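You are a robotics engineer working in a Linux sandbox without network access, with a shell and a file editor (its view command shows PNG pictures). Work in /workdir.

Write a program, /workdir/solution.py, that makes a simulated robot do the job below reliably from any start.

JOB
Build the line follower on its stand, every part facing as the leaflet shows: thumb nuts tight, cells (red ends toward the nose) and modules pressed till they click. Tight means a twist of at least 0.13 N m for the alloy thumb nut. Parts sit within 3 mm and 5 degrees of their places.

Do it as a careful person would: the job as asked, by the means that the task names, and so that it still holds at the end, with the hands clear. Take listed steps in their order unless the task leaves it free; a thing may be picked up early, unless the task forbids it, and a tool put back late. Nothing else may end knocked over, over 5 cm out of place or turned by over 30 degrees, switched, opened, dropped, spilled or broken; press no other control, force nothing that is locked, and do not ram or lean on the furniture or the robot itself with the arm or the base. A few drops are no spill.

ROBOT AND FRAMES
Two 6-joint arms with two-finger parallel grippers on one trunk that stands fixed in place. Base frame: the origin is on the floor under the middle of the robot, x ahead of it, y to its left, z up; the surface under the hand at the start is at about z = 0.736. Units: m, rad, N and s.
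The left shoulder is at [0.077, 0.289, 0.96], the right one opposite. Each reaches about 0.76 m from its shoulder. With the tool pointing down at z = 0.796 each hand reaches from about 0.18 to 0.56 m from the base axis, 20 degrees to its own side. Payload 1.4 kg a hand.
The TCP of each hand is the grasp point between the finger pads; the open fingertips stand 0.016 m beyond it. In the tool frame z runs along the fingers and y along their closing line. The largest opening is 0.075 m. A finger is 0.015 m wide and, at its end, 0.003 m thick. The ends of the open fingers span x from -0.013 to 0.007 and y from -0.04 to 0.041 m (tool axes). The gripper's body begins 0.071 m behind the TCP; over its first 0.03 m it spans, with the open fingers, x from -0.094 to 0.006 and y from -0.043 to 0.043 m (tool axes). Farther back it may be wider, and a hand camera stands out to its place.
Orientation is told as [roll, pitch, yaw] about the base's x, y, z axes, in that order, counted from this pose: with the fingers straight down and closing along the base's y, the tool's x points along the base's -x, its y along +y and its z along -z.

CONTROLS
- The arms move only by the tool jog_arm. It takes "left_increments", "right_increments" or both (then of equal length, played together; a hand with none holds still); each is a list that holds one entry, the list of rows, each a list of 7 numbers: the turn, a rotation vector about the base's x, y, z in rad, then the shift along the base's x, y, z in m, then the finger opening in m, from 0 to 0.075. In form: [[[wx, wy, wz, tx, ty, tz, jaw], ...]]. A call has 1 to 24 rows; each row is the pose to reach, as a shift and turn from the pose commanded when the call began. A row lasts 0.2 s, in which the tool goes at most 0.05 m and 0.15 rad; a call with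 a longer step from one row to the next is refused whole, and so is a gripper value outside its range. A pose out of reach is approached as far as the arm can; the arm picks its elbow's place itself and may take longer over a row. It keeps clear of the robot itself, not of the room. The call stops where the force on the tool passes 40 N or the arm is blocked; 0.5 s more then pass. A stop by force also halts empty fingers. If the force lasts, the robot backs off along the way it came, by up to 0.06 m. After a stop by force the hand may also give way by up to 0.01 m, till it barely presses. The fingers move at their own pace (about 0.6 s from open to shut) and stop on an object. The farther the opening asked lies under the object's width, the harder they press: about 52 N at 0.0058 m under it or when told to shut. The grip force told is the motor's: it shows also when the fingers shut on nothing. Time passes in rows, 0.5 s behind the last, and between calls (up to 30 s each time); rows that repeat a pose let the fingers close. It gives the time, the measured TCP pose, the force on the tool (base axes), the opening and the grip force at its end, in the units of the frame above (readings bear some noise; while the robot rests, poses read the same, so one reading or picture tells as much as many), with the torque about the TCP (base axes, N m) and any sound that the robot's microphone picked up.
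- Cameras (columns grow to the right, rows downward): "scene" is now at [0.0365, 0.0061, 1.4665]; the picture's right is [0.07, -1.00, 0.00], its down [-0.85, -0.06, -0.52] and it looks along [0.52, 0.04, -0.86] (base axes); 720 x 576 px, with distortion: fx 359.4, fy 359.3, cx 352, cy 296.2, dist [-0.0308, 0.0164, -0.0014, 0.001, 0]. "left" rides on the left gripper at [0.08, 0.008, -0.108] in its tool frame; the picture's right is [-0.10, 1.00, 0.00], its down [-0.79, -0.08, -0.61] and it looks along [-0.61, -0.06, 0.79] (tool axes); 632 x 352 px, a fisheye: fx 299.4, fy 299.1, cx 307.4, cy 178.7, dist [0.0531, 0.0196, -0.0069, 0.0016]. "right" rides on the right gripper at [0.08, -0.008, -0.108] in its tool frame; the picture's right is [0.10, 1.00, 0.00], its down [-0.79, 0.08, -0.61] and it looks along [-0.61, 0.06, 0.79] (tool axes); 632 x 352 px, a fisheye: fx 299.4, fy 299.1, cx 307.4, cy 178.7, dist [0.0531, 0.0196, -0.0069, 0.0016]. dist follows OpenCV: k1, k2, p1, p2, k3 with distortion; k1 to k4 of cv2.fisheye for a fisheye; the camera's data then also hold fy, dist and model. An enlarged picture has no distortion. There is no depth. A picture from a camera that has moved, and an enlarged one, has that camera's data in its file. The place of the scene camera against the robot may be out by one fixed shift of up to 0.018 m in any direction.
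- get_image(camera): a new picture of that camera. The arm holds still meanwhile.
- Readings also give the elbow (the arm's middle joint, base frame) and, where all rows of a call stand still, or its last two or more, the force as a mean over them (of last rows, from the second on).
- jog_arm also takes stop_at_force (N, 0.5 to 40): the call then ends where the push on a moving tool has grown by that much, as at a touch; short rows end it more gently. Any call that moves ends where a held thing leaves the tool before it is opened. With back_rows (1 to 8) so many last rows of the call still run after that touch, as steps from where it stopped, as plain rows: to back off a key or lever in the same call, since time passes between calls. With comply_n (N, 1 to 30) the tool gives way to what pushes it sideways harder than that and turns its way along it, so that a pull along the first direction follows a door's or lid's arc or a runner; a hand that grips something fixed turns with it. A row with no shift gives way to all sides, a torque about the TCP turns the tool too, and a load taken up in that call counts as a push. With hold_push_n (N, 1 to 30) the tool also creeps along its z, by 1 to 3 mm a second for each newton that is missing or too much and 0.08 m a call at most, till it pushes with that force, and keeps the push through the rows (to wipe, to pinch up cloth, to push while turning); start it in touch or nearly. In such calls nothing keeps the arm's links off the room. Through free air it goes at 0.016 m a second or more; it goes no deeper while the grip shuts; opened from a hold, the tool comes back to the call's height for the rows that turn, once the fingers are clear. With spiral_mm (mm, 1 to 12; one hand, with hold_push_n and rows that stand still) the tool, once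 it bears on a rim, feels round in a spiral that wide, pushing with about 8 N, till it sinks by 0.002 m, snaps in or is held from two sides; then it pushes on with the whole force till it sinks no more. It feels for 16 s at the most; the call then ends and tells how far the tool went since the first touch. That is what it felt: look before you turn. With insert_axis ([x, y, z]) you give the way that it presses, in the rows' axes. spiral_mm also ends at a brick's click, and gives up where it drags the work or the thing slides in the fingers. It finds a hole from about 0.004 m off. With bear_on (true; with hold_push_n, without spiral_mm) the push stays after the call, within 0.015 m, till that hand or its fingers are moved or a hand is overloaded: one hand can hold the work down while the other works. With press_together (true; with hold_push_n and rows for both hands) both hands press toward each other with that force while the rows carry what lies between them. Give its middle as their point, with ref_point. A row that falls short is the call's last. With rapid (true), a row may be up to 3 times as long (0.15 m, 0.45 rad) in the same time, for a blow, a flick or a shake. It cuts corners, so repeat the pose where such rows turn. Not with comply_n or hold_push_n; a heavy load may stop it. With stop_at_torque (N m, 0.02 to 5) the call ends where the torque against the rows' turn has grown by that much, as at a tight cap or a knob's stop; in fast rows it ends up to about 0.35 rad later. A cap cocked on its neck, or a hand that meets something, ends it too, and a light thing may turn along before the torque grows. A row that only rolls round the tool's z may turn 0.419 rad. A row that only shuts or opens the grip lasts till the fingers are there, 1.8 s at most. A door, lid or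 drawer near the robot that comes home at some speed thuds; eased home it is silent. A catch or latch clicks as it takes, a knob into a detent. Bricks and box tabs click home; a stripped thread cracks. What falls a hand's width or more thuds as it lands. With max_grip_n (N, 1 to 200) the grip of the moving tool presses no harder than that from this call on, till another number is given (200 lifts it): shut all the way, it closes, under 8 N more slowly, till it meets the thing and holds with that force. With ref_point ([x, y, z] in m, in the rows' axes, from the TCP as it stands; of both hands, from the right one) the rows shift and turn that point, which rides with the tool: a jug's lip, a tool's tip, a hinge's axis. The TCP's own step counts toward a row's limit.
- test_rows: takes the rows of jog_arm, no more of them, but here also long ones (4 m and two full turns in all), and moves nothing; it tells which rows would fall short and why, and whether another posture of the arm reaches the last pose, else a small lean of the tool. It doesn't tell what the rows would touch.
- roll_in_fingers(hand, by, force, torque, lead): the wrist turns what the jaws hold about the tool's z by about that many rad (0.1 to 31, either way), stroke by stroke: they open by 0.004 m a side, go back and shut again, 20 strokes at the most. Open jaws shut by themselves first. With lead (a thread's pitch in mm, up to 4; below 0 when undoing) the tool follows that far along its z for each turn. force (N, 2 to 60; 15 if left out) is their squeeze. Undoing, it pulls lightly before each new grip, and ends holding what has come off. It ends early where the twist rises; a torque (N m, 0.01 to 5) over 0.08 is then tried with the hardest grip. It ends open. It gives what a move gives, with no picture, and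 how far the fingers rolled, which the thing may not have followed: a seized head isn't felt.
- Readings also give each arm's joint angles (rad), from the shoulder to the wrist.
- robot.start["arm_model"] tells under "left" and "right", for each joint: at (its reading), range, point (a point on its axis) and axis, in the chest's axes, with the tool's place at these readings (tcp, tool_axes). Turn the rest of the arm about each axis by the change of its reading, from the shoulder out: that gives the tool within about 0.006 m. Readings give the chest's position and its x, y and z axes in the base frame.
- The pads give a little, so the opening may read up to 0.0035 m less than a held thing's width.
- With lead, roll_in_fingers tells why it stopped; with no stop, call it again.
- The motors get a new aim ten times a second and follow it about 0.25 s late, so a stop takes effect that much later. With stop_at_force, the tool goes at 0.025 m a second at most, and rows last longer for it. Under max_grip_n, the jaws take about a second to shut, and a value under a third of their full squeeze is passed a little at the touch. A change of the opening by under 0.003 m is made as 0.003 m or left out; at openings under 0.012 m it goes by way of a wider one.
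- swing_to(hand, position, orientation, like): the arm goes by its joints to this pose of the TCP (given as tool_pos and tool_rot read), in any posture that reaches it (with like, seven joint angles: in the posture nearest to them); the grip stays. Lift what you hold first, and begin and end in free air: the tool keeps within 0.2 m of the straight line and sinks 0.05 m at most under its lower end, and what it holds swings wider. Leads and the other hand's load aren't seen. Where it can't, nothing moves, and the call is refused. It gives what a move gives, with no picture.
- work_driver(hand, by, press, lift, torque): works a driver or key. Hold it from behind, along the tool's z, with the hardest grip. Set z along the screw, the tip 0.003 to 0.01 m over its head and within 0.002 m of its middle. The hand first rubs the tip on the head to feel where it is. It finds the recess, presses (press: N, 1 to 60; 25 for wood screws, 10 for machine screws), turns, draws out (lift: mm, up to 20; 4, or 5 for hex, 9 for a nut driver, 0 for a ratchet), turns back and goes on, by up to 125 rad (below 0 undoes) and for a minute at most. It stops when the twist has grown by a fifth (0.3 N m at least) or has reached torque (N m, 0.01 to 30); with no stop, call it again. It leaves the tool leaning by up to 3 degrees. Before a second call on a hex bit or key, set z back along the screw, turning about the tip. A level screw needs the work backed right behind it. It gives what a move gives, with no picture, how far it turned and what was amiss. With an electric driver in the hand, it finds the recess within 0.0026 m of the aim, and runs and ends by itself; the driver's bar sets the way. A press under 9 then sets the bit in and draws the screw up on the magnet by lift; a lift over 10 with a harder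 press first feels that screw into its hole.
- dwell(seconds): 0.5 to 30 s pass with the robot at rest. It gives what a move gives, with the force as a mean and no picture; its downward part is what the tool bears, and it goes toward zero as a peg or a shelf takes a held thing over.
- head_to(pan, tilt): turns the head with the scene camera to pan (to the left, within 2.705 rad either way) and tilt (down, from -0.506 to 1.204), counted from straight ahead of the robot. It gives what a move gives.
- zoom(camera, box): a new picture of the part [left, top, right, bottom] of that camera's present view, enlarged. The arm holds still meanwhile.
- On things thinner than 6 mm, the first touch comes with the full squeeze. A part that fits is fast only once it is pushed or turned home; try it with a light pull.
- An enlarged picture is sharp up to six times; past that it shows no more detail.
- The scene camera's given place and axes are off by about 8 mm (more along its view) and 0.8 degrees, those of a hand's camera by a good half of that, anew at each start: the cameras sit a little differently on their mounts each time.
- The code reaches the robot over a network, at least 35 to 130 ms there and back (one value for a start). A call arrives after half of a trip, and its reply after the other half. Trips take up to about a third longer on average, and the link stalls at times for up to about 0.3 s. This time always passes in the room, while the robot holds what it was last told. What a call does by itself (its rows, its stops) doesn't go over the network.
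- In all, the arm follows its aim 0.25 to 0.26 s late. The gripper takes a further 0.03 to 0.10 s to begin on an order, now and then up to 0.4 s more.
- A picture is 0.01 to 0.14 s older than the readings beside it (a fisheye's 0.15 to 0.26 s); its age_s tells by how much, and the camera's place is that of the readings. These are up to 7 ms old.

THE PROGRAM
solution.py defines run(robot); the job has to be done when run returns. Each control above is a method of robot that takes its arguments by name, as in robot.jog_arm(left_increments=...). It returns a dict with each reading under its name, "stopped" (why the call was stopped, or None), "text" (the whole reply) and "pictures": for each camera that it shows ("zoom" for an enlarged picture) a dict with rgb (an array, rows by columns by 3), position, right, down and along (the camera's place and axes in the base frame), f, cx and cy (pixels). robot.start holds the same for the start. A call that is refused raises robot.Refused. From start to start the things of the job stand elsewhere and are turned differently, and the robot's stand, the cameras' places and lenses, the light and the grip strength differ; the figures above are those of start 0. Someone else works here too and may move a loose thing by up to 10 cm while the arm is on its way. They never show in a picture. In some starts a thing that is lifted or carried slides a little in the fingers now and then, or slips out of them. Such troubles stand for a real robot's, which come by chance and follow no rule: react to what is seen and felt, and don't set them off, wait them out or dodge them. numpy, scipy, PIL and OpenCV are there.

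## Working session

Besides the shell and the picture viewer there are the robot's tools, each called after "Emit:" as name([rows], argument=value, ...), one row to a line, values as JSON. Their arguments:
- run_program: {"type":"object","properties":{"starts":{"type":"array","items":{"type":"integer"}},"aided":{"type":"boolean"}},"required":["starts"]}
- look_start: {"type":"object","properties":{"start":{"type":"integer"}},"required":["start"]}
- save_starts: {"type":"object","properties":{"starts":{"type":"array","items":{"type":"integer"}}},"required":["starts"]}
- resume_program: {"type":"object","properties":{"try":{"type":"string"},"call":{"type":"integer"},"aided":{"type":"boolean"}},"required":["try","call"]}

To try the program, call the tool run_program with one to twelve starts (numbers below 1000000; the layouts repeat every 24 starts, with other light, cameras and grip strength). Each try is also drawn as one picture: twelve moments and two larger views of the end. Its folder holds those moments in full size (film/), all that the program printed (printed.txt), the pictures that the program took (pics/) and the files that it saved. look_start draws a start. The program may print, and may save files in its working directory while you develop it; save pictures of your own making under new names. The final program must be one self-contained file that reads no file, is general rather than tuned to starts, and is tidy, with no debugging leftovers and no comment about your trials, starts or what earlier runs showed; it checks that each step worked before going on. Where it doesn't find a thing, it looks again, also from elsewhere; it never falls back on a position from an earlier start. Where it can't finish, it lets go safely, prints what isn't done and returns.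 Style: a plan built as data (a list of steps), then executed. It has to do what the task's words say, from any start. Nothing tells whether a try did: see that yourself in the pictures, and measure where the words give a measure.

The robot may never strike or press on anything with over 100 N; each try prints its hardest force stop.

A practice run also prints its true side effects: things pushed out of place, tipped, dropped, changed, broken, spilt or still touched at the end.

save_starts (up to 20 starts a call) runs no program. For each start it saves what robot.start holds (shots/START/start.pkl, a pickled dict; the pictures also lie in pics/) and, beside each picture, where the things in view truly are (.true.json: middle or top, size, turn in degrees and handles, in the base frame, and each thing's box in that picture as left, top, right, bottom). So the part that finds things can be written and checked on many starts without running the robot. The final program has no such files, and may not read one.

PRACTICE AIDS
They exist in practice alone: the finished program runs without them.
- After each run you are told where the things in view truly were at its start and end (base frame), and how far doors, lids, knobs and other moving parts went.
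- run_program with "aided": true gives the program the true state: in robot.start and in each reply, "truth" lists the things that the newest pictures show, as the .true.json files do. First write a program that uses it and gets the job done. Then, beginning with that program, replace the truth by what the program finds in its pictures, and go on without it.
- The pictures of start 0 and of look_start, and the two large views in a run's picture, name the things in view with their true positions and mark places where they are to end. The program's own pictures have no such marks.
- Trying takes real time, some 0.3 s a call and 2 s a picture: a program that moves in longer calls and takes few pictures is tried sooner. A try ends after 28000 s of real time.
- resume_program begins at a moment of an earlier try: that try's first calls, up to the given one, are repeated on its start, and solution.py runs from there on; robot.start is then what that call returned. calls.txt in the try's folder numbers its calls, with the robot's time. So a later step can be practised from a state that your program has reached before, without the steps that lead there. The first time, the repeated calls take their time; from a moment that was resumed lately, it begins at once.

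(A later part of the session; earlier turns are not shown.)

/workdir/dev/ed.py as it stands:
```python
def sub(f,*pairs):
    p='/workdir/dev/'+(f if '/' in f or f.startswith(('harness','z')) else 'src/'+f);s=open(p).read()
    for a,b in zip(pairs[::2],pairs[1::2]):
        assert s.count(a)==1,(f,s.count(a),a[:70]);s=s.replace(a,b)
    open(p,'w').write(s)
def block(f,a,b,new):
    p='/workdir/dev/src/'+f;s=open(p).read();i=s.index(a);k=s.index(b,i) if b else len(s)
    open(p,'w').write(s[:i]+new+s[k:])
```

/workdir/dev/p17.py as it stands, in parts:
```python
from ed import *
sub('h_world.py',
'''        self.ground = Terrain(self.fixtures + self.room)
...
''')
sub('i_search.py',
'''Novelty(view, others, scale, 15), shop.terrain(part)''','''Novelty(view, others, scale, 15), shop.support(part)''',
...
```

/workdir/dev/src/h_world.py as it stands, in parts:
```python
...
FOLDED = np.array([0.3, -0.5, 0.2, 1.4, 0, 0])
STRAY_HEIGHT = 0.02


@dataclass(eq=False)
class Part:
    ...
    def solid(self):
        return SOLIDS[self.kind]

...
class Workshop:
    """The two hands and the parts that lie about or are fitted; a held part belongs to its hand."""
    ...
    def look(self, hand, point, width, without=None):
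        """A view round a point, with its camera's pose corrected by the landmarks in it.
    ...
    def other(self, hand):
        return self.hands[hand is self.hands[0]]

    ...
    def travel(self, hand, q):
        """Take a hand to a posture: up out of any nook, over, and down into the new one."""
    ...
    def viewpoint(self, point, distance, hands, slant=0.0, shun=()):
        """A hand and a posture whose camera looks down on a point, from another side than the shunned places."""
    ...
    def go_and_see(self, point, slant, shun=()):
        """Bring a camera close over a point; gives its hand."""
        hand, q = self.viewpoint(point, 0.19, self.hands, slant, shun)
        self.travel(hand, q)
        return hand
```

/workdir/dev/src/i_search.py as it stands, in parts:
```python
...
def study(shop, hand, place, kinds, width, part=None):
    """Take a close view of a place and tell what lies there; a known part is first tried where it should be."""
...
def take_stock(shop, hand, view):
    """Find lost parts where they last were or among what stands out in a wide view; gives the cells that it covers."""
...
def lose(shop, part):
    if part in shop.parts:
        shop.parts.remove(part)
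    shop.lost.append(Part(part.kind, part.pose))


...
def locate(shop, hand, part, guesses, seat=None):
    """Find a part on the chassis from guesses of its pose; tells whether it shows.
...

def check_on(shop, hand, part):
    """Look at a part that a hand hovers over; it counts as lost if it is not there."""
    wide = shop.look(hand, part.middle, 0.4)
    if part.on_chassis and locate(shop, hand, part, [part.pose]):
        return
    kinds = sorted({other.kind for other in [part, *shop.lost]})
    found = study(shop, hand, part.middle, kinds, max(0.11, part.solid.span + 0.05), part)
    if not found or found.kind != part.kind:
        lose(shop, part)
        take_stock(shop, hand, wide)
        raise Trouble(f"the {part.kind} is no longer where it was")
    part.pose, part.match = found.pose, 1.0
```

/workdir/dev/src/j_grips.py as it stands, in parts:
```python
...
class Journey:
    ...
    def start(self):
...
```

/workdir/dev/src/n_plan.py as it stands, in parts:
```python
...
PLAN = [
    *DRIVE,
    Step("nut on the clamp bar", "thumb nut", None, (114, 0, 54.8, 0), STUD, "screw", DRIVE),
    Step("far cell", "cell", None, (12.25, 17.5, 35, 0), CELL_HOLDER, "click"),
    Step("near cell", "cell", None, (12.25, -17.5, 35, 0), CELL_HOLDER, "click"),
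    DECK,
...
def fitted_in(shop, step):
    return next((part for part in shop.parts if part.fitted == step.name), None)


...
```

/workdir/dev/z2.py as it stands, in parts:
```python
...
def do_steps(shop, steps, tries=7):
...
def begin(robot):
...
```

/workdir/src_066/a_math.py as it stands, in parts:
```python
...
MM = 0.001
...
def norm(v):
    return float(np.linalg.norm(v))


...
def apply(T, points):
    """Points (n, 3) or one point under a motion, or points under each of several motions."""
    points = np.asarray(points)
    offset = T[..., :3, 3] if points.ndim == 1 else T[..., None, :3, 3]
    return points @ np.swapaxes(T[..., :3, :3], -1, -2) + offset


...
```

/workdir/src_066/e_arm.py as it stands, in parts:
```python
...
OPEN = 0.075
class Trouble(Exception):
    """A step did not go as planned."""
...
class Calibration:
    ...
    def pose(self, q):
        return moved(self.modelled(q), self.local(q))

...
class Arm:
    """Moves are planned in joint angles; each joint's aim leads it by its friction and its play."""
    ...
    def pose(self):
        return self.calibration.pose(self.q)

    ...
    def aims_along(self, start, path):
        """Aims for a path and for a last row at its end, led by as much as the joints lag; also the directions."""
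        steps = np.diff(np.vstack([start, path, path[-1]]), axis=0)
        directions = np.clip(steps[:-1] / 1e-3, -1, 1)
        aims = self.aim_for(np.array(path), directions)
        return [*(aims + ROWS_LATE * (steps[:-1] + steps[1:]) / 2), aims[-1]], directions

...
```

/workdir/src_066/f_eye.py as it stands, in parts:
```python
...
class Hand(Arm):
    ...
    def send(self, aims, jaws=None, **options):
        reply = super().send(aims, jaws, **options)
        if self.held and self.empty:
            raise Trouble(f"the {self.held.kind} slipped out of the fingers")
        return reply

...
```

```bash
cd /workdir/dev; cp -r src ../src_070; python - <<'E'
from ed import block
block('i_search.py','def check_on(',None,'''def shows(shop, hand, part):
    """Whether a part is seen about where it is thought to lie; if so, its pose is put right."""
    if part.on_chassis and locate(shop, hand, part, [part.pose]):
        return True
    kinds = sorted({other.kind for other in [part, *shop.lost]})
    found = study(shop, hand, part.middle, kinds, max(0.11, part.solid.span + 0.05), part)
    if not found or found.kind != part.kind:
        return False
    part.pose, part.match = found.pose, 1.0
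    return True


def check_on(shop, hand, part):
    """Look at a part that a hand hovers over, and from above if it does not show; else it counts as lost."""
    hovering = hand.q
    shop.look(hand, part.middle, 0.4)
    if shows(shop, hand, part):
        return
    shop.travel(hand, shop.viewpoint(part.middle, CLOSE_DISTANCE, [hand])[1])
    wide = shop.look(hand, part.middle, 0.45)
    if not shows(shop, hand, part):
        lose(shop, part)
        take_stock(shop, hand, wide)
        raise Trouble(f"the {part.kind} is no longer where it was")
    say('SEEN FROM ABOVE', part.kind)  #D
    shop.travel(hand, hovering)
    shop.look(hand, part.middle, 0.4)
''')
from ed import sub
sub('h_world.py','STRAY_HEIGHT = 0.02\n','STRAY_HEIGHT = 0.02\nCLOSE_DISTANCE = 0.19\n','self.viewpoint(point, 0.19, self.hands','self.viewpoint(point, CLOSE_DISTANCE, self.hands')
E
cat > z11.py <<'E'
DROP = dict(armed=False, rng=None)
_travel = Workshop.travel
def _dropping_travel(self, hand, q):
    if hand.held and DROP['armed'] and norm(hand.calibration.pose(q)[:3, 3] - hand.pose[:3, 3]) > 0.08 and DROP['rng'].random() < 0.75:
        DROP['armed'] = False; DROP['now'] = hand
    _travel(self, hand, q)
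_follow = Arm.follow
def _dropping_follow(self, path, **o):
    if DROP.get('now') is not self: return _follow(self, path, **o)
    DROP['now'] = None; rng = DROP['rng']
    k = int(rng.integers(3, max(4, len(path) - 1))); kind = self.held.kind
    aims = self.aims_along(self.q, path)[0][:k + 2]; aims += aims[-1:]
    say('DROP', kind, 'row', k, 'of', len(path))
    self.send(aims, [self.jaw] * k + [min(OPEN, self.width + 0.006)] * (len(aims) - k), rapid=True)
    say('  dropped at', apply(self.load, self.held.solid.middle) / MM)
    self.gap = 0.0
    raise Trouble(f'practice drop of the {kind}')
Workshop.travel, Arm.follow = _dropping_travel, _dropping_follow
_carry_out = carry_out
def carry_out(shop, step):
    if DROP.get('step') is not step: DROP.update(step=step, armed=PLAN.index(step) in DROP['steps'])
    _carry_out(shop, step)
_say = say
def say(*a, show=False): _say(*a, show=show and 'practice' not in str(a))
def experiment(robot):
    DROP['rng'] = np.random.default_rng(int(abs(robot.start['left_tool_pos'][0]) * 1e6) + int(time.time()))
    DROP['steps'] = range(15)
    shop = begin(robot)
    do_steps(shop, [i for i, step in enumerate(PLAN) if not fitted_in(shop, step)], 9)
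E
python build.py z2.py z11.py; sed -n 85,135p src/f_eye.py
```

```text
        self.mount = self.told_mount
        self.held, self.width, self.match = None, 0.0, 1.0
        self.hold = self.first_hold = np.eye(4)
        self.mishaps = ()

    @property
    def load(self):
        """The pose of the held part."""
        return self.pose @ self.hold

    @property
    def empty(self):
        return self.gap < self.width - 0.0055

    def give_up(self):
        """The part that was held, with its last pose."""
        part, self.held, self.weight = self.held, None, 0.0
        part.pose = self.load
        return part

    def send(self, aims, jaws=None, **options):
        reply = super().send(aims, jaws, **options)
        if self.held and self.empty:
            raise Trouble(f"the {self.held.kind} slipped out of the fingers")
        return reply

    @property
    def camera(self):
        return self.pose @ self.mount

    def picture(self, direction, half):
        """An enlarged picture round a direction of the camera, with this half of its angle."""
        rays = np.array([[direction[:2] / max(direction[2], 0.02), (np.tan(half), 0)]])
        middle, side = cv2.fisheye.distortPoints(rays, self.focal, self.distortion)[0]
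        reach = (side[0] - self.focal[0, 2], 10)
        box = np.clip([middle - reach, middle + reach], [(0, 0), (40, 20)], self.frame_size - [(40, 20), (0, 0)])
        if not self.rested:
            time.sleep(SETTLING)
            self.rested = True
        reply = self.robot.zoom(camera=self.hand, box=box.ravel().tolist())
        keep(self, reply)  #D
        picture = reply["pictures"]["zoom"]
        self.listen(reply)
        self.take_pose(camera_pose(picture) @ inverse(self.told_mount))
        return picture

    def view(self, point, width):
        """A view of at least this width round a point."""
        direction = apply(inverse(self.camera), point)
        beyond = max(0.0, np.arctan2(abs(direction[1]), direction[2]) - 0.52)
        half = np.clip(beyond + np.arctan(width / 2 / norm(direction)), 0.2, 0.92)
```

Emit:
run_program(starts=[0,1,3,4,5,6,7,179], aided=true)

```text
start 0: the program ran to its end; ended at 532 s after 258 calls; force stops 0; side effects: none; picture: runs/071_start0/film.png
truly, at the start (base frame, m): drive unit middle [0.437, 0.402, 0.781], turned -76.0 degrees; drive unit middle [0.461, 0.305, 0.781], turned -76.0 degrees; clamp bar middle [0.382, 0.468, 0.763], turned -76.0 degrees; upper deck middle [0.623, -0.157, 0.765], turned -76.0 degrees; lithium cell middle [0.336, 0.262, 0.758], turned 105.0 degrees; line sensor middle [0.605, 0.036, 0.755], turned 65.0 degrees; lithium cell middle [0.63, 0.097, 0.758], turned 100.0 degrees; line sensor middle [0.55, -0.288, 0.755], turned 10.0 degrees; alloy thumb nut middle [0.515, -0.072, 0.754], turned 22.0 degrees; alloy thumb nut middle [0.316, -0.049, 0.742], turned -24.0 degrees; alloy thumb nut middle [0.386, 0.021, 0.754], turned 14.0 degrees; controller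 board middle [0.372, -0.087, 0.743], turned -89.0 degrees; driver module middle [0.671, -0.334, 0.745], turned 149.0 degrees; buzzer module middle [0.49, -0.379, 0.746], turned 16.0 degrees; range sensor middle [0.581, -0.344, 0.752], turned -76.0 degrees; robot chassis middle [0.495, 0.09, 0.786], turned -76.0 degrees
truly, at the end (base frame, m): drive unit middle [0.562, -0.011, 0.785], turned -77.0 degrees; drive unit middle [0.482, -0.03, 0.785], turned -75.0 degrees; clamp bar middle [0.526, 0.009, 0.778], turned 104.0 degrees; upper deck middle [0.623, -0.157, 0.765], turned -76.0 degrees; lithium cell middle [0.337, 0.262, 0.758], turned 105.0 degrees; line sensor middle [0.294, 0.029, 0.743], turned -16.0 degrees; lithium cell middle [0.631, 0.097, 0.758], turned 100.0 degrees; line sensor middle [0.55, -0.288, 0.755], turned 10.0 degrees; alloy thumb nut middle [0.515, -0.072, 0.754], turned 22.0 degrees; alloy thumb nut middle [0.316, -0.049, 0.742], turned -24.0 degrees; alloy thumb nut middle [0.386, 0.021, 0.754], turned 14.0 degrees; controller board middle [0.372, -0.087, 0.743], turned -89.0 degrees; driver module middle [0.671, -0.334, 0.745], turned 149.0 degrees; buzzer module middle [0.49, -0.379, 0.746], turned 16.0 degrees; range sensor middle [0.581, -0.344, 0.752], turned -76.0 degrees
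TROUBLE the clamp bar is no longer where it was
TROUBLE the clamp bar is no longer where it was
TROUBLE there is no way to grip the clamp bar
TROUBLE there is no way to grip the clamp bar
TROUBLE there is no way to grip the clamp bar
TROUBLE there is no way to grip the clamp bar
TROUBLE there is no way to grip the clamp bar
TROUBLE there is no way to grip the clamp bar
FAILED at step 2
calls 258 sim 532 real 1001

start 1: the program ran to its end; ended at 1647 s after 903 calls; force stops 0; side effects: none; picture: runs/071_start1/film.png
truly, at the start (base frame, m): drive unit middle [0.531, 0.173, 0.78], turned -95.0 degrees; drive unit middle [0.523, 0.074, 0.78], turned -95.0 degrees; clamp bar middle [0.5, 0.253, 0.762], turned -95.0 degrees; upper deck middle [0.529, -0.417, 0.764], turned -95.0 degrees; lithium cell middle [0.316, -0.123, 0.745], turned -66.0 degrees; line sensor middle [0.462, -0.322, 0.755], turned 100.0 degrees; lithium cell middle [0.434, 0.073, 0.757], turned -95.0 degrees; line sensor middle [0.31, -0.255, 0.743], turned 23.0 degrees; alloy thumb nut middle [0.401, -0.109, 0.753], turned -14.0 degrees; alloy thumb nut middle [0.435, -0.511, 0.753], turned 27.0 degrees; alloy thumb nut middle [0.49, -0.533, 0.753], turned -79.0 degrees; controller board middle [0.347, -0.426, 0.755], turned 17.0 degrees; driver module middle [0.381, -0.239, 0.757], turned 103.0 degrees; buzzer module middle [0.587, -0.466, 0.757], turned 25.0 degrees; range sensor middle [0.482, -0.618, 0.743], turned 57.0 degrees
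truly, at the end (base frame, m): drive unit middle [0.518, -0.258, 0.784], turned 85.0 degrees; drive unit middle [0.437, -0.25, 0.784], turned -95.0 degrees; clamp bar middle [0.478, -0.254, 0.799], turned -95.0 degrees; upper deck middle [0.486, -0.153, 0.806], turned -95.0 degrees; lithium cell middle [0.469, -0.151, 0.783], turned -95.0 degrees; line sensor middle [0.468, -0.025, 0.781], turned 85.0 degrees; lithium cell middle [0.504, -0.154, 0.783], turned -95.0 degrees; line sensor middle [0.526, -0.03, 0.781], turned -95.0 degrees; alloy thumb nut middle [0.491, -0.093, 0.81], turned 100.0 degrees; alloy thumb nut middle [0.477, -0.254, 0.808], turned 159.0 degrees; alloy thumb nut middle [0.481, -0.212, 0.81], turned -65.0 degrees; controller board middle [0.483, -0.182, 0.814], turned -95.0 degrees; driver module middle [0.487, -0.151, 0.816], turned -95.0 degrees; buzzer module middle [0.489, -0.122, 0.816], turned 85.0 degrees; range sensor middle [0.494, -0.063, 0.79], turned -95.0 degrees; robot chassis middle [0.487, -0.141, 0.785], turned -95.0 degrees
TROUBLE the clamp bar is no longer where it was
TROUBLE no cell is to be found
TROUBLE the fingers do not get round the cell
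TROUBLE the fingers do not get round the cell
calls 903 sim 1647 real 2549

start 3: the program ran to its end; ended at 3217 s after 1639 calls; force stops 0; side effects: none; picture: runs/071_start3/film.png
truly, at the start (base frame, m): drive unit middle [0.613, 0.167, 0.779], turned -99.0 degrees; drive unit middle [0.597, 0.068, 0.779], turned -99.0 degrees; clamp bar middle [0.589, 0.249, 0.762], turned -100.0 degrees; upper deck middle [0.562, -0.421, 0.763], turned -100.0 degrees; lithium cell middle [0.462, 0.108, 0.756], turned 84.0 degrees; line sensor middle [0.44, -0.304, 0.754], turned -100.0 degrees; lithium cell middle [0.675, -0.029, 0.756], turned -163.0 degrees; line sensor middle [0.66, -0.434, 0.754], turned 24.0 degrees; alloy thumb nut middle [0.573, -0.316, 0.753], turned 71.0 degrees; alloy thumb nut middle [0.361, -0.529, 0.753], turned -5.0 degrees; alloy thumb nut middle [0.44, -0.609, 0.741], turned 149.0 degrees; controller board middle [0.411, -0.352, 0.754], turned -96.0 degrees; driver module middle [0.355, -0.573, 0.744], turned 112.0 degrees; buzzer module middle [0.501, -0.38, 0.756], turned -14.0 degrees; range sensor middle [0.316, -0.498, 0.743], turned 132.0 degrees; robot chassis middle [0.543, -0.143, 0.784], turned -100.0 degrees
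truly, at the end (base frame, m): drive unit middle [0.565, -0.262, 0.783], turned 81.0 degrees; drive unit middle [0.485, -0.249, 0.783], turned -100.0 degrees; clamp bar middle [0.524, -0.256, 0.798], turned 80.0 degrees; upper deck middle [0.541, -0.156, 0.805], turned -99.0 degrees; lithium cell middle [0.524, -0.152, 0.782], turned -99.0 degrees; line sensor middle [0.533, -0.026, 0.78], turned -99.0 degrees; lithium cell middle [0.558, -0.158, 0.782], turned -99.0 degrees; line sensor middle [0.59, -0.035, 0.78], turned 81.0 degrees; alloy thumb nut middle [0.551, -0.096, 0.81], turned -9.0 degrees; alloy thumb nut middle [0.532, -0.214, 0.81], turned -101.0 degrees; alloy thumb nut middle [0.525, -0.256, 0.807], turned 176.0 degrees; controller board middle [0.536, -0.184, 0.813], turned -98.0 degrees; driver module middle [0.541, -0.154, 0.815], turned -99.0 degrees; buzzer module middle [0.546, -0.125, 0.815], turned 80.0 degrees; range sensor middle [0.555, -0.066, 0.789], turned -99.0 degrees
TROUBLE the fingers do not get round the drive unit
TROUBLE no deck is to be found
TROUBLE the thumb nut does not get tight
TROUBLE the thumb nut does not get tight
TROUBLE no driver is to be found
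TROUBLE no driver is to be found
TROUBLE no driver is to be found
TROUBLE no driver is to be found
TROUBLE the right hand was stopped on its way: out of reach
calls 1639 sim 3217 real 5111

start 4: the program ran to its end; ended at 2079 s after 1102 calls; force stops 0; side effects: none; picture: runs/071_start4/film.png
truly, at the start (base frame, m): drive unit middle [0.498, 0.417, 0.792], turned -83.0 degrees; drive unit middle [0.51, 0.317, 0.792], turned -83.0 degrees; clamp bar middle [0.452, 0.489, 0.775], turned -83.0 degrees; upper deck middle [0.613, -0.162, 0.776], turned -83.0 degrees; lithium cell middle [0.395, 0.561, 0.757], turned 138.0 degrees; line sensor middle [0.43, 0.038, 0.767], turned -167.0 degrees; lithium cell middle [0.423, 0.299, 0.769], turned -83.0 degrees; line sensor middle [0.376, -0.014, 0.755], turned -110.0 degrees; alloy thumb nut middle [0.643, -0.054, 0.766], turned 178.0 degrees; alloy thumb nut middle [0.54, -0.364, 0.754], turned -123.0 degrees; alloy thumb nut middle [0.502, -0.262, 0.766], turned 56.0 degrees; controller board middle [0.415, -0.303, 0.755], turned 0.0 degrees; driver module middle [0.631, -0.281, 0.769], turned -55.0 degrees; buzzer module middle [0.459, -0.313, 0.769], turned 0.0 degrees; range sensor middle [0.387, -0.254, 0.756], turned -99.0 degrees; robot chassis middle [0.517, 0.1, 0.797], turned -83.0 degrees
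truly, at the end (base frame, m): drive unit middle [0.57, -0.009, 0.796], turned 96.0 degrees; drive unit middle [0.489, -0.018, 0.796], turned -84.0 degrees; clamp bar middle [0.53, -0.014, 0.811], turned 95.0 degrees; upper deck middle [0.518, 0.088, 0.818], turned -83.0 degrees; lithium cell middle [0.536, 0.09, 0.795], turned -84.0 degrees; line sensor middle [0.476, 0.21, 0.793], turned 97.0 degrees; lithium cell middle [0.501, 0.086, 0.795], turned -84.0 degrees; line sensor middle [0.533, 0.216, 0.793], turned -84.0 degrees; alloy thumb nut middle [0.512, 0.148, 0.823], turned 40.0 degrees; alloy thumb nut middle [0.525, 0.028, 0.823], turned 167.0 degrees; alloy thumb nut middle [0.53, -0.013, 0.82], turned -86.0 degrees; controller board middle [0.521, 0.06, 0.826], turned -84.0 degrees; driver module middle [0.518, 0.09, 0.828], turned -84.0 degrees; buzzer module middle [0.515, 0.119, 0.828], turned 97.0 degrees; range sensor middle [0.508, 0.177, 0.802], turned -83.0 degrees
TROUBLE the fingers do not get round the driver
calls 1102 sim 2079 real 3134

start 5: the program ran to its end; ended at 2610 s after 1395 calls; force stops 0; side effects: none; picture: runs/071_start5/film.png
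truly, at the start (base frame, m): drive unit middle [0.511, 0.385, 0.788], turned -87.0 degrees; drive unit middle [0.516, 0.285, 0.788], turned -87.0 degrees; clamp bar middle [0.47, 0.46, 0.771], turned -87.0 degrees; upper deck middle [0.586, -0.201, 0.773], turned -87.0 degrees; lithium cell middle [0.374, 0.367, 0.765], turned 135.0 degrees; line sensor middle [0.643, -0.069, 0.763], turned -170.0 degrees; lithium cell middle [0.607, 0.117, 0.765], turned 60.0 degrees; line sensor middle [0.45, -0.265, 0.763], turned 32.0 degrees; alloy thumb nut middle [0.636, -0.109, 0.762], turned -32.0 degrees; alloy thumb nut middle [0.366, -0.11, 0.75], turned 22.0 degrees; alloy thumb nut middle [0.526, -0.395, 0.75], turned 18.0 degrees; controller board middle [0.502, -0.226, 0.763], turned -167.0 degrees; driver module middle [0.587, -0.312, 0.765], turned -141.0 degrees; buzzer module middle [0.324, -0.287, 0.752], turned 39.0 degrees; range sensor middle [0.422, -0.366, 0.764], turned -97.0 degrees
truly, at the end (base frame, m): drive unit middle [0.554, -0.046, 0.792], turned 93.0 degrees; drive unit middle [0.473, -0.049, 0.792], turned 93.0 degrees; clamp bar middle [0.513, -0.047, 0.808], turned 92.0 degrees; upper deck middle [0.508, 0.055, 0.815], turned -87.0 degrees; lithium cell middle [0.526, 0.056, 0.791], turned -87.0 degrees; line sensor middle [0.474, 0.179, 0.79], turned 93.0 degrees; lithium cell middle [0.491, 0.054, 0.791], turned -87.0 degrees; line sensor middle [0.532, 0.182, 0.79], turned 94.0 degrees; alloy thumb nut middle [0.506, 0.115, 0.819], turned 151.0 degrees; alloy thumb nut middle [0.514, -0.047, 0.817], turned -43.0 degrees; alloy thumb nut middle [0.512, -0.005, 0.819], turned -124.0 degrees; controller board middle [0.509, 0.026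, 0.823], turned -87.0 degrees; driver module middle [0.508, 0.057, 0.825], turned -87.0 degrees; buzzer module middle [0.507, 0.086, 0.825], turned -87.0 degrees; range sensor middle [0.504, 0.145, 0.798], turned -87.0 degrees
TROUBLE the thumb nut is no longer where it was
TROUBLE no line sensor is to be found
TROUBLE no line sensor is to be found
TROUBLE no line sensor is to be found
TROUBLE no line sensor is to be found
TROUBLE no line sensor is to be found
calls 1395 sim 2610 real 3831

start 6: the program ran to its end; ended at 874 s after 357 calls; force stops 0; side effects: none; picture: runs/071_start6/film.png
truly, at the start (base frame, m): drive unit middle [0.523, 0.401, 0.782], turned -85.0 degrees; drive unit middle [0.532, 0.301, 0.782], turned -85.0 degrees; clamp bar middle [0.479, 0.474, 0.764], turned -85.0 degrees; upper deck middle [0.621, -0.181, 0.766], turned -85.0 degrees; lithium cell middle [0.402, 0.137, 0.758], turned 81.0 degrees; line sensor middle [0.474, -0.114, 0.756], turned 27.0 degrees; lithium cell middle [0.61, 0.29, 0.758], turned 107.0 degrees; line sensor middle [0.398, -0.135, 0.744], turned -136.0 degrees; alloy thumb nut middle [0.65, -0.039, 0.755], turned -162.0 degrees; alloy thumb nut middle [0.377, -0.009, 0.743], turned -70.0 degrees; alloy thumb nut middle [0.444, -0.034, 0.755], turned -1.0 degrees; controller board middle [0.487, -0.351, 0.756], turned -112.0 degrees; driver module middle [0.534, -0.251, 0.758], turned 23.0 degrees; buzzer module middle [0.521, -0.166, 0.759], turned -117.0 degrees; range sensor middle [0.465, -0.221, 0.757], turned 144.0 degrees; robot chassis middle [0.533, 0.083, 0.787], turned -85.0 degrees
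truly, at the end (base frame, m): drive unit middle [0.584, -0.027, 0.786], turned 94.0 degrees; drive unit middle [0.503, -0.034, 0.786], turned -85.0 degrees; clamp bar middle [0.549, -0.003, 0.779], turned 95.0 degrees; upper deck middle [0.621, -0.181, 0.766], turned -85.0 degrees; lithium cell middle [0.401, 0.137, 0.758], turned 81.0 degrees; line sensor middle [0.474, -0.114, 0.756], turned 27.0 degrees; lithium cell middle [0.61, 0.29, 0.759], turned 107.0 degrees; line sensor middle [0.398, -0.135, 0.744], turned -136.0 degrees; alloy thumb nut middle [0.315, 0.066, 0.743], turned -135.0 degrees; alloy thumb nut middle [0.377, -0.009, 0.743], turned -70.0 degrees; alloy thumb nut middle [0.444, -0.034, 0.755], turned -1.0 degrees; controller board middle [0.487, -0.351, 0.756], turned -112.0 degrees; driver module middle [0.534, -0.251, 0.758], turned 23.0 degrees; buzzer module middle [0.521, -0.166, 0.759], turned -117.0 degrees; range sensor middle [0.465, -0.221, 0.757], turned 144.0 degrees
TROUBLE no clamp bar is to be found
TROUBLE the clamp bar is no longer where it was
TROUBLE the fingers have missed the clamp bar
TROUBLE the clamp bar is no longer where it was
TROUBLE the clamp bar is no longer where it was
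TROUBLE the clamp bar is no longer where it was
TROUBLE the clamp bar is no longer where it was
TROUBLE the clamp bar is no longer where it was
FAILED at step 2
calls 357 sim 874 real 1419

start 7: the program ran to its end; ended at 2054 s after 1071 calls; force stops 0; side effects: none; picture: runs/071_start7/film.png
truly, at the start (base frame, m): drive unit middle [0.455, 0.394, 0.78], turned -76.0 degrees; drive unit middle [0.478, 0.296, 0.78], turned -76.0 degrees; clamp bar middle [0.4, 0.46, 0.763], turned -77.0 degrees; upper deck middle [0.637, -0.168, 0.764], turned -77.0 degrees; lithium cell middle [0.355, 0.231, 0.757], turned 75.0 degrees; line sensor middle [0.641, 0.039, 0.755], turned -125.0 degrees; lithium cell middle [0.393, 0.268, 0.757], turned -77.0 degrees; line sensor middle [0.334, 0.078, 0.743], turned 69.0 degrees; alloy thumb nut middle [0.549, -0.125, 0.754], turned 1.0 degrees; alloy thumb nut middle [0.598, -0.375, 0.744], turned 79.0 degrees; alloy thumb nut middle [0.402, -0.163, 0.742], turned 131.0 degrees; controller board middle [0.603, -0.29, 0.755], turned -7.0 degrees; driver module middle [0.511, -0.377, 0.745], turned -80.0 degrees; buzzer module middle [0.464, -0.381, 0.745], turned 148.0 degrees; range sensor middle [0.658, -0.351, 0.744], turned 62.0 degrees; robot chassis middle [0.511, 0.081, 0.785], turned -77.0 degrees
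truly, at the end (base frame, m): drive unit middle [0.576, -0.02, 0.784], turned -76.0 degrees; drive unit middle [0.497, -0.039, 0.784], turned -76.0 degrees; clamp bar middle [0.537, -0.03, 0.799], turned 103.0 degrees; upper deck middle [0.513, 0.07, 0.806], turned -76.0 degrees; lithium cell middle [0.496, 0.065, 0.783], turned -77.0 degrees; line sensor middle [0.456, 0.185, 0.781], turned -77.0 degrees; lithium cell middle [0.53, 0.073, 0.783], turned -77.0 degrees; line sensor middle [0.512, 0.199, 0.781], turned 104.0 degrees; alloy thumb nut middle [0.499, 0.128, 0.811], turned -119.0 degrees; alloy thumb nut middle [0.527, 0.011, 0.811], turned 179.0 degrees; alloy thumb nut middle [0.537, -0.03, 0.808], turned 43.0 degrees; controller board middle [0.52, 0.042, 0.814], turned -76.0 degrees; driver module middle [0.513, 0.072, 0.816], turned -76.0 degrees; buzzer module middle [0.506, 0.1, 0.816], turned -76.0 degrees; range sensor middle [0.492, 0.157, 0.79], turned -77.0 degrees
TROUBLE the drive unit slipped out of the fingers
TROUBLE the fingers do not get round the thumb nut
TROUBLE the thumb nut is no longer where it was
calls 1071 sim 2054 real 3095

start 179: the program ran to its end; ended at 1700 s after 841 calls; force stops 0; side effects: none; picture: runs/071_start179/film.png
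truly, at the start (base frame, m): drive unit middle [0.643, 0.293, 0.792], turned -101.0 degrees; drive unit middle [0.624, 0.195, 0.792], turned -101.0 degrees; clamp bar middle [0.621, 0.376, 0.775], turned -101.0 degrees; upper deck middle [0.576, -0.293, 0.776], turned -101.0 degrees; lithium cell middle [0.469, 0.245, 0.765], turned 180.0 degrees; line sensor middle [0.631, -0.162, 0.767], turned -106.0 degrees; lithium cell middle [0.535, 0.204, 0.769], turned -101.0 degrees; line sensor middle [0.399, -0.116, 0.755], turned 143.0 degrees; alloy thumb nut middle [0.487, 0.039, 0.766], turned -165.0 degrees; alloy thumb nut middle [0.449, -0.018, 0.766], turned -130.0 degrees; alloy thumb nut middle [0.252, -0.238, 0.754], turned 53.0 degrees; controller board middle [0.424, -0.47, 0.755], turned 103.0 degrees; driver module middle [0.481, -0.253, 0.769], turned -53.0 degrees; buzzer module middle [0.535, -0.472, 0.757], turned -93.0 degrees; range sensor middle [0.367, -0.217, 0.756], turned 24.0 degrees; robot chassis middle [0.565, -0.015, 0.797], turned -101.0 degrees
truly, at the end (base frame, m): drive unit middle [0.643, 0.293, 0.792], turned -101.0 degrees; drive unit middle [0.356, 0.129, 0.769], turned -135.0 degrees; clamp bar middle [0.621, 0.376, 0.775], turned -101.0 degrees; upper deck middle [0.578, -0.318, 0.776], turned -96.0 degrees; lithium cell middle [0.465, 0.247, 0.764], turned -179.0 degrees; line sensor middle [0.357, 0.008, 0.755], turned -41.0 degrees; lithium cell middle [0.535, 0.204, 0.769], turned -101.0 degrees; line sensor middle [0.399, -0.116, 0.755], turned 143.0 degrees; alloy thumb nut middle [0.488, 0.039, 0.766], turned -165.0 degrees; alloy thumb nut middle [0.449, -0.018, 0.766], turned -130.0 degrees; alloy thumb nut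 middle [0.252, -0.238, 0.754], turned 53.0 degrees; controller board middle [0.424, -0.47, 0.755], turned 103.0 degrees; driver module middle [0.479, -0.255, 0.769], turned -51.0 degrees; buzzer module middle [0.535, -0.472, 0.757], turned -93.0 degrees; range sensor middle [0.367, -0.217, 0.756], turned 24.0 degrees
TROUBLE the drive unit does not go into its seat
TROUBLE the drive unit does not go into its seat
TROUBLE the drive unit does not go into its seat
TROUBLE the drive unit does not go into its seat
TROUBLE the drive unit does not go into its seat
TROUBLE the drive unit does not go into its seat
TROUBLE the drive unit does not go into its seat
TROUBLE the drive unit has slid in the fingers
FAILED at step 0
calls 841 sim 1700 real 3740
```

```bash
cd /workdir/dev; ./L 071_start179 170 | awk '/STEP 0/,0' | grep -v "nudge" | cut -c1-150 | head -64
```

```text
[83 250s] === STEP 0 near drive unit
[83 250s] start drive unit 3.02 left width 60.0 75.0 skew 0.0 along [0. 0.5 -0.87] tip [0. -58.12 -7.86] 1
[84 255s] travel right 15 to [393.81 -264.33 323.93] miss [-0.34 -0.32 0.5 -0.25 -2.79 0.11] None
[86 259s] travel left 15 to [-219.21 -15.79 66.99] miss [0.1 0.07 0.22 -2.11 -0.08 -1.51] None
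[87 259s] look 0.65 553 [-0.09 0.08 -0.12 0.78 0.56 -0.28]
[88 259s] study [-217.1 17.64 32.5] [('driv', 96, 1668, 2461, 0.89), ('driv', 96, 1668, 2461, 0.89), ('driv', 88, 1115, 1976, 0.69)]
[88 259s] found off by [2.83 -3.68 0.44 0.34 -31.27 -2.21]
[88 259s] start drive unit 3.1 left width 60.0 75.0 skew 0.0 along [0.05 0.54 -0.84] tip [0. -58.12 -7.86] 1
[89 265s] travel left 6 to [-217.72 -47.78 63.9] miss [0.05 0.26 -0.08 0.97 -0.78 -2.32] None
[90 265s] look 0.78 752 [-0.06 0.04 0.14 -2.62 0.4 -0.26]
[91 265s] study [-216.69 -13.38 31.95] [('driv', 4, 1638, 2489, 0.84), ('driv', 4, 1638, 2489, 0.84)]
[91 265s] found off by [-0.04 0.05 -0.13 0.17 -0.11 -0.03]
[92 267s] at grip [0.71 0.01 0.12 -0.41 2.16 1.58]
[93 269s] settled [0.08 -0.05 -0.06 -0.05 -0.01 0.4] [-0.45 0.73 -0.9]
[94 270s] gripped 58.5 of 60.0 54.4
[96 272s] look 0.71 136 [-0. 0.03 -0.1 1.17 0.09 0.56]
[96 272s] held 0.91 [-0.89 -0.63 -1.63 0.14 0.16 0.34]
[96 272s] stop 1.15 True [114. -41.16 36.5] tilt 10.0 along [0.17 0.49 -0.86] 75.0
[96 272s] DROP drive unit row 5 of 12
[97 275s] dropped at [68.99 -29.91 119.94]
[97 275s] TROUBLE practice drop of the drive unit
[98 278s] travel left 14 to [84.58 -164.9 162.27] miss [-0.59 0.7 -0.26 -2.1 -2.74 -1.01] None
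[99 278s] look 0.75 922 [0.02 0.1 -0. -0.12 0.59 -0.14]
[100 278s] study [68.99 -29.91 119.94] [('driv', 9, -5865, 3197, 0.1), ('driv', 9, -5865, 3197, 0.1)]
[101 282s] travel left 7 to [-29.73 -4.73 147.06] miss [0.61 -0.58 0.31 -1.8 2.77 2.1] None
[102 282s] look 0.76 564 [0.04 0.06 0.08 -0.94 0.58 -0.09]
[103 282s] study [68.99 -29.91 119.94] [('driv', 10, -2064, 1132, 0.07), ('driv', 10, -2064, 1132, 0.07)]
[104 282s] study [-167.27 67.21 7.] [('driv', 90, 4374, 3859, 0.83), ('driv', 90, 4374, 3859, 0.83), ('cont', 145, 1188, 1155, 0.1), ('cont', 145, 116
[104 282s] start drive unit 9.04 left width 24.6 40.6 skew 0.0 along [0.48 0.6 -0.64] tip [2.05 -39.98 -2.44] 43
[105 317s] travel left 12 to [-168.48 54.74 63.26] miss [-0.06 0.08 0.41 -1.64 -0.42 -5.03] None
[106 317s] look 0.62 424 [-0. 0.03 0.13 -0.84 0.85 -0.61]
[107 317s] study [-161.19 62.26 35.24] [('driv', 90, -410, 1779, 0.79), ('driv', 90, -410, 1779, 0.79)]
[107 317s] found off by [-0.05 -0.2 0.56 2.14 1.09 -3.31]
[108 321s] at grip [0.77 -0.13 0.09 -0.29 1.85 2.29]
[109 322s] settled [0.01 0.15 0.26 -0.03 -0.35 0.2] [-1.1 -0.11 -0.1]
[110 324s] gripped 24.3 of 24.6 54.8
[112 325s] look 0.47 198 [-0.08 0.14 0.08 3.03 -0.71 1.25]
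[112 325s] held 0.62 [-0.29 -0.14 0.34 0.15 0.06 -1.51]
[112 325s] stop 7.31 False [169.52 -259.83 15.89] tilt 35.48 along [0.55 -0.44 -0.71] 40.6
[113 331s] travel left 18 to [163.98 -260.15 36.48] miss [-0.63 1.01 0.09 -2.92 -1.94 -7.28] None
[114 331s] look 0.94 55 [-0.04 -0.04 0.02 -0.09 -0.35 -0.06]
[114 331s] held 0.8 [0.05 -0.59 -0.07 -0.66 -0.03 1.15]
[115 333s] put down [0.06 -0.19 0.14 0.56 -0.7 0.36] [-2.48 -5.16 1.49]
[117 335s] start drive unit 1.21 right width 8.0 24.0 skew 0.0 along [0.14 -0.25 -0.96] tip [12.64 -61.5 13.81] 43
[118 340s] travel left 17 to [-298.48 -400.22 330.78] miss [-0.21 0.4 -0.02 -0.39 -2.72 0.1] None
[120 344s] travel right 15 to [194.35 -256.85 63.11] miss [-0.26 -0.05 -0.3 0.61 -0.82 -1.8] None
[121 344s] look 0.6 48 [0.1 -0.08 0.05 -0.03 0.27 -0.09]
[122 344s] study [170.13 -260.48 8.9] [('driv', 38, 2342, 1709, 0.78), ('driv', 38, 2342, 1709, 0.78), ('driv', 85, 2356, 1709, 0.67)]
[122 344s] found off by [-0.15 -0.15 -0.28 5.19 -4.25 1.05]
[122 344s] start drive unit 0.86 right width 8.0 24.0 skew 0.0 along [0.14 -0.26 -0.96] tip [12.64 -61.5 13.81] 43
[123 348s] travel right 6 to [199.73 -261.25 64.5] miss [-0.23 -0.13 0.08 0.85 -1.08 -1.43] None
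[124 348s] look 0.57 39 [0.04 -0.04 0.02 0.02 0.09 -0.03]
[125 348s] study [175.4 -264.66 9.88] [('driv', 38, 2220, 1605, 0.8), ('driv', 38, 2220, 1605, 0.8), ('driv', 85, 2229, 1607, 0.65)]
[125 348s] found off by [-0.18 -0.18 0.12 -0.08 0.25 0.39]
[126 352s] at grip [0.17 0.28 0.03 -0.52 0.95 -0.09]
[126 352s] settled [0.17 0.28 0.03 -0.52 0.95 -0.09] [0.25 0.24 1.2]
[127 353s] gripped 7.5 of 8.0 55.1
[129 354s] look 0.0 0 [0. 0. 0. 0. 0. 0.]
[129 354s] held 0.72 [-0.07 -1.26 -0.33 0.59 0.17 -0.08]
[129 354s] stop 0.0 True [114. -41.16 36.5] tilt 30.0 along [0.02 0. -1.] 24.0
[130 358s] travel right 10 to [132.61 -74.67 96.4] miss [-0.51 -0.67 0.15 1.27 -1.94 -3.62] None
[131 358s] look 0.08 29 [0. 0. 0. 0. 0. 0.]
[131 358s] held 0.75 [-0.02 3.38 0.39 0.6 -0.07 0.19]
[133 360s] look 0.08 36 [0. 0. 0. 0. 0. 0.]
```

```bash
cd /workdir/dev; ls; wc -l src/*; ls ../runs | tail -20
```

```text
B
C
K
L
M
T
V
a.out
an4.py
an5.py
an6.py
b.out
b1.py
b2.py
ba.py
build.py
bycall.py
bycrop.py
cal9.pkl
crops.py
d_patch.py
e1.py
e2.py
e3.py
e4.py
e5.py
e6.py
e7.py
ed.py
f1.py
f10.py
f11.py
f2.py
f3.py
f4.py
f5.py
f6.py
f7.py
f8.py
f9.py
flex.py
fr1.py
g1.py
g10.py
g2.py
g3.py
g4.py
g5.py
g6.py
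g7.py
g8.py
g9.py
grip7.pkl
grip7b.pkl
h1.py
h2.py
h3.py
h4.py
h5.py
h6.py
h7.py
h8.py
harness.py
jl.py
k1.py
k2.py
k3.py
k4.py
k5.py
k6.py
kin0.py
lags.py
lib.py
m1.py
m2.py
m3.py
mk_replay.py
mont.py
o1.txt
o2.txt
ortho0.py
ortho1.py
p1.py
p17.py
p18.py
par.json
pk.py
pm.py
poses9.pkl
poses9b.pkl
poses9w.pkl
r1.py
sheet.py
src
sv.py
t1.py
t2.py
t3.py
t4.py
t5.py
t6.py
t7.pkl
t7.py
t8.py
t9.py
tidy.py
truth.py
u1.py
u2.py
u3.py
u4.py
u5.py
u6.out
u6.py
u7.py
u8.py
u9.py
v1.py
v2.py
v3.py
v4.py
v5.py
v6.py
w0.py
w1.py
w10.py
w11.py
w12.py
w13.py
w14.py
w15.py
w16.py
w17.py
w2.py
w3.py
w4.py
w5.py
w6.py
w7.py
w8.py
w9.py
wrap.py
x1.py
x2.py
x3.py
x4.py
x_base.py
y0.py
y1.py
y2.py
y3.py
y4.py
y5.py
y6.py
z1.py
z10.py
z11.py
z2.py
z3.py
z4.py
z5.py
z6.py
z7.py
z8.py
z9.py
   126 src/a_math.py
    80 src/b_solid.py
   213 src/c_kit.py
   280 src/d_vision.py
   367 src/e_arm.py
   190 src/f_eye.py
   119 src/g_room.py
   302 src/g_sight.py
   186 src/h_world.py
   201 src/i_search.py
   280 src/j_grips.py
   200 src/k_handle.py
   246 src/l_fit.py
   120 src/m_nut.py
   219 src/n_plan.py
  3129 total
068_start173
068_start22
068_start8
069_start13
070_start176
070_start177
070_start178
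070_start179
070_start180
070_start181
070_start182
070_start183
071_start0
071_start1
071_start179
071_start3
071_start4
071_start5
071_start6
071_start7
```

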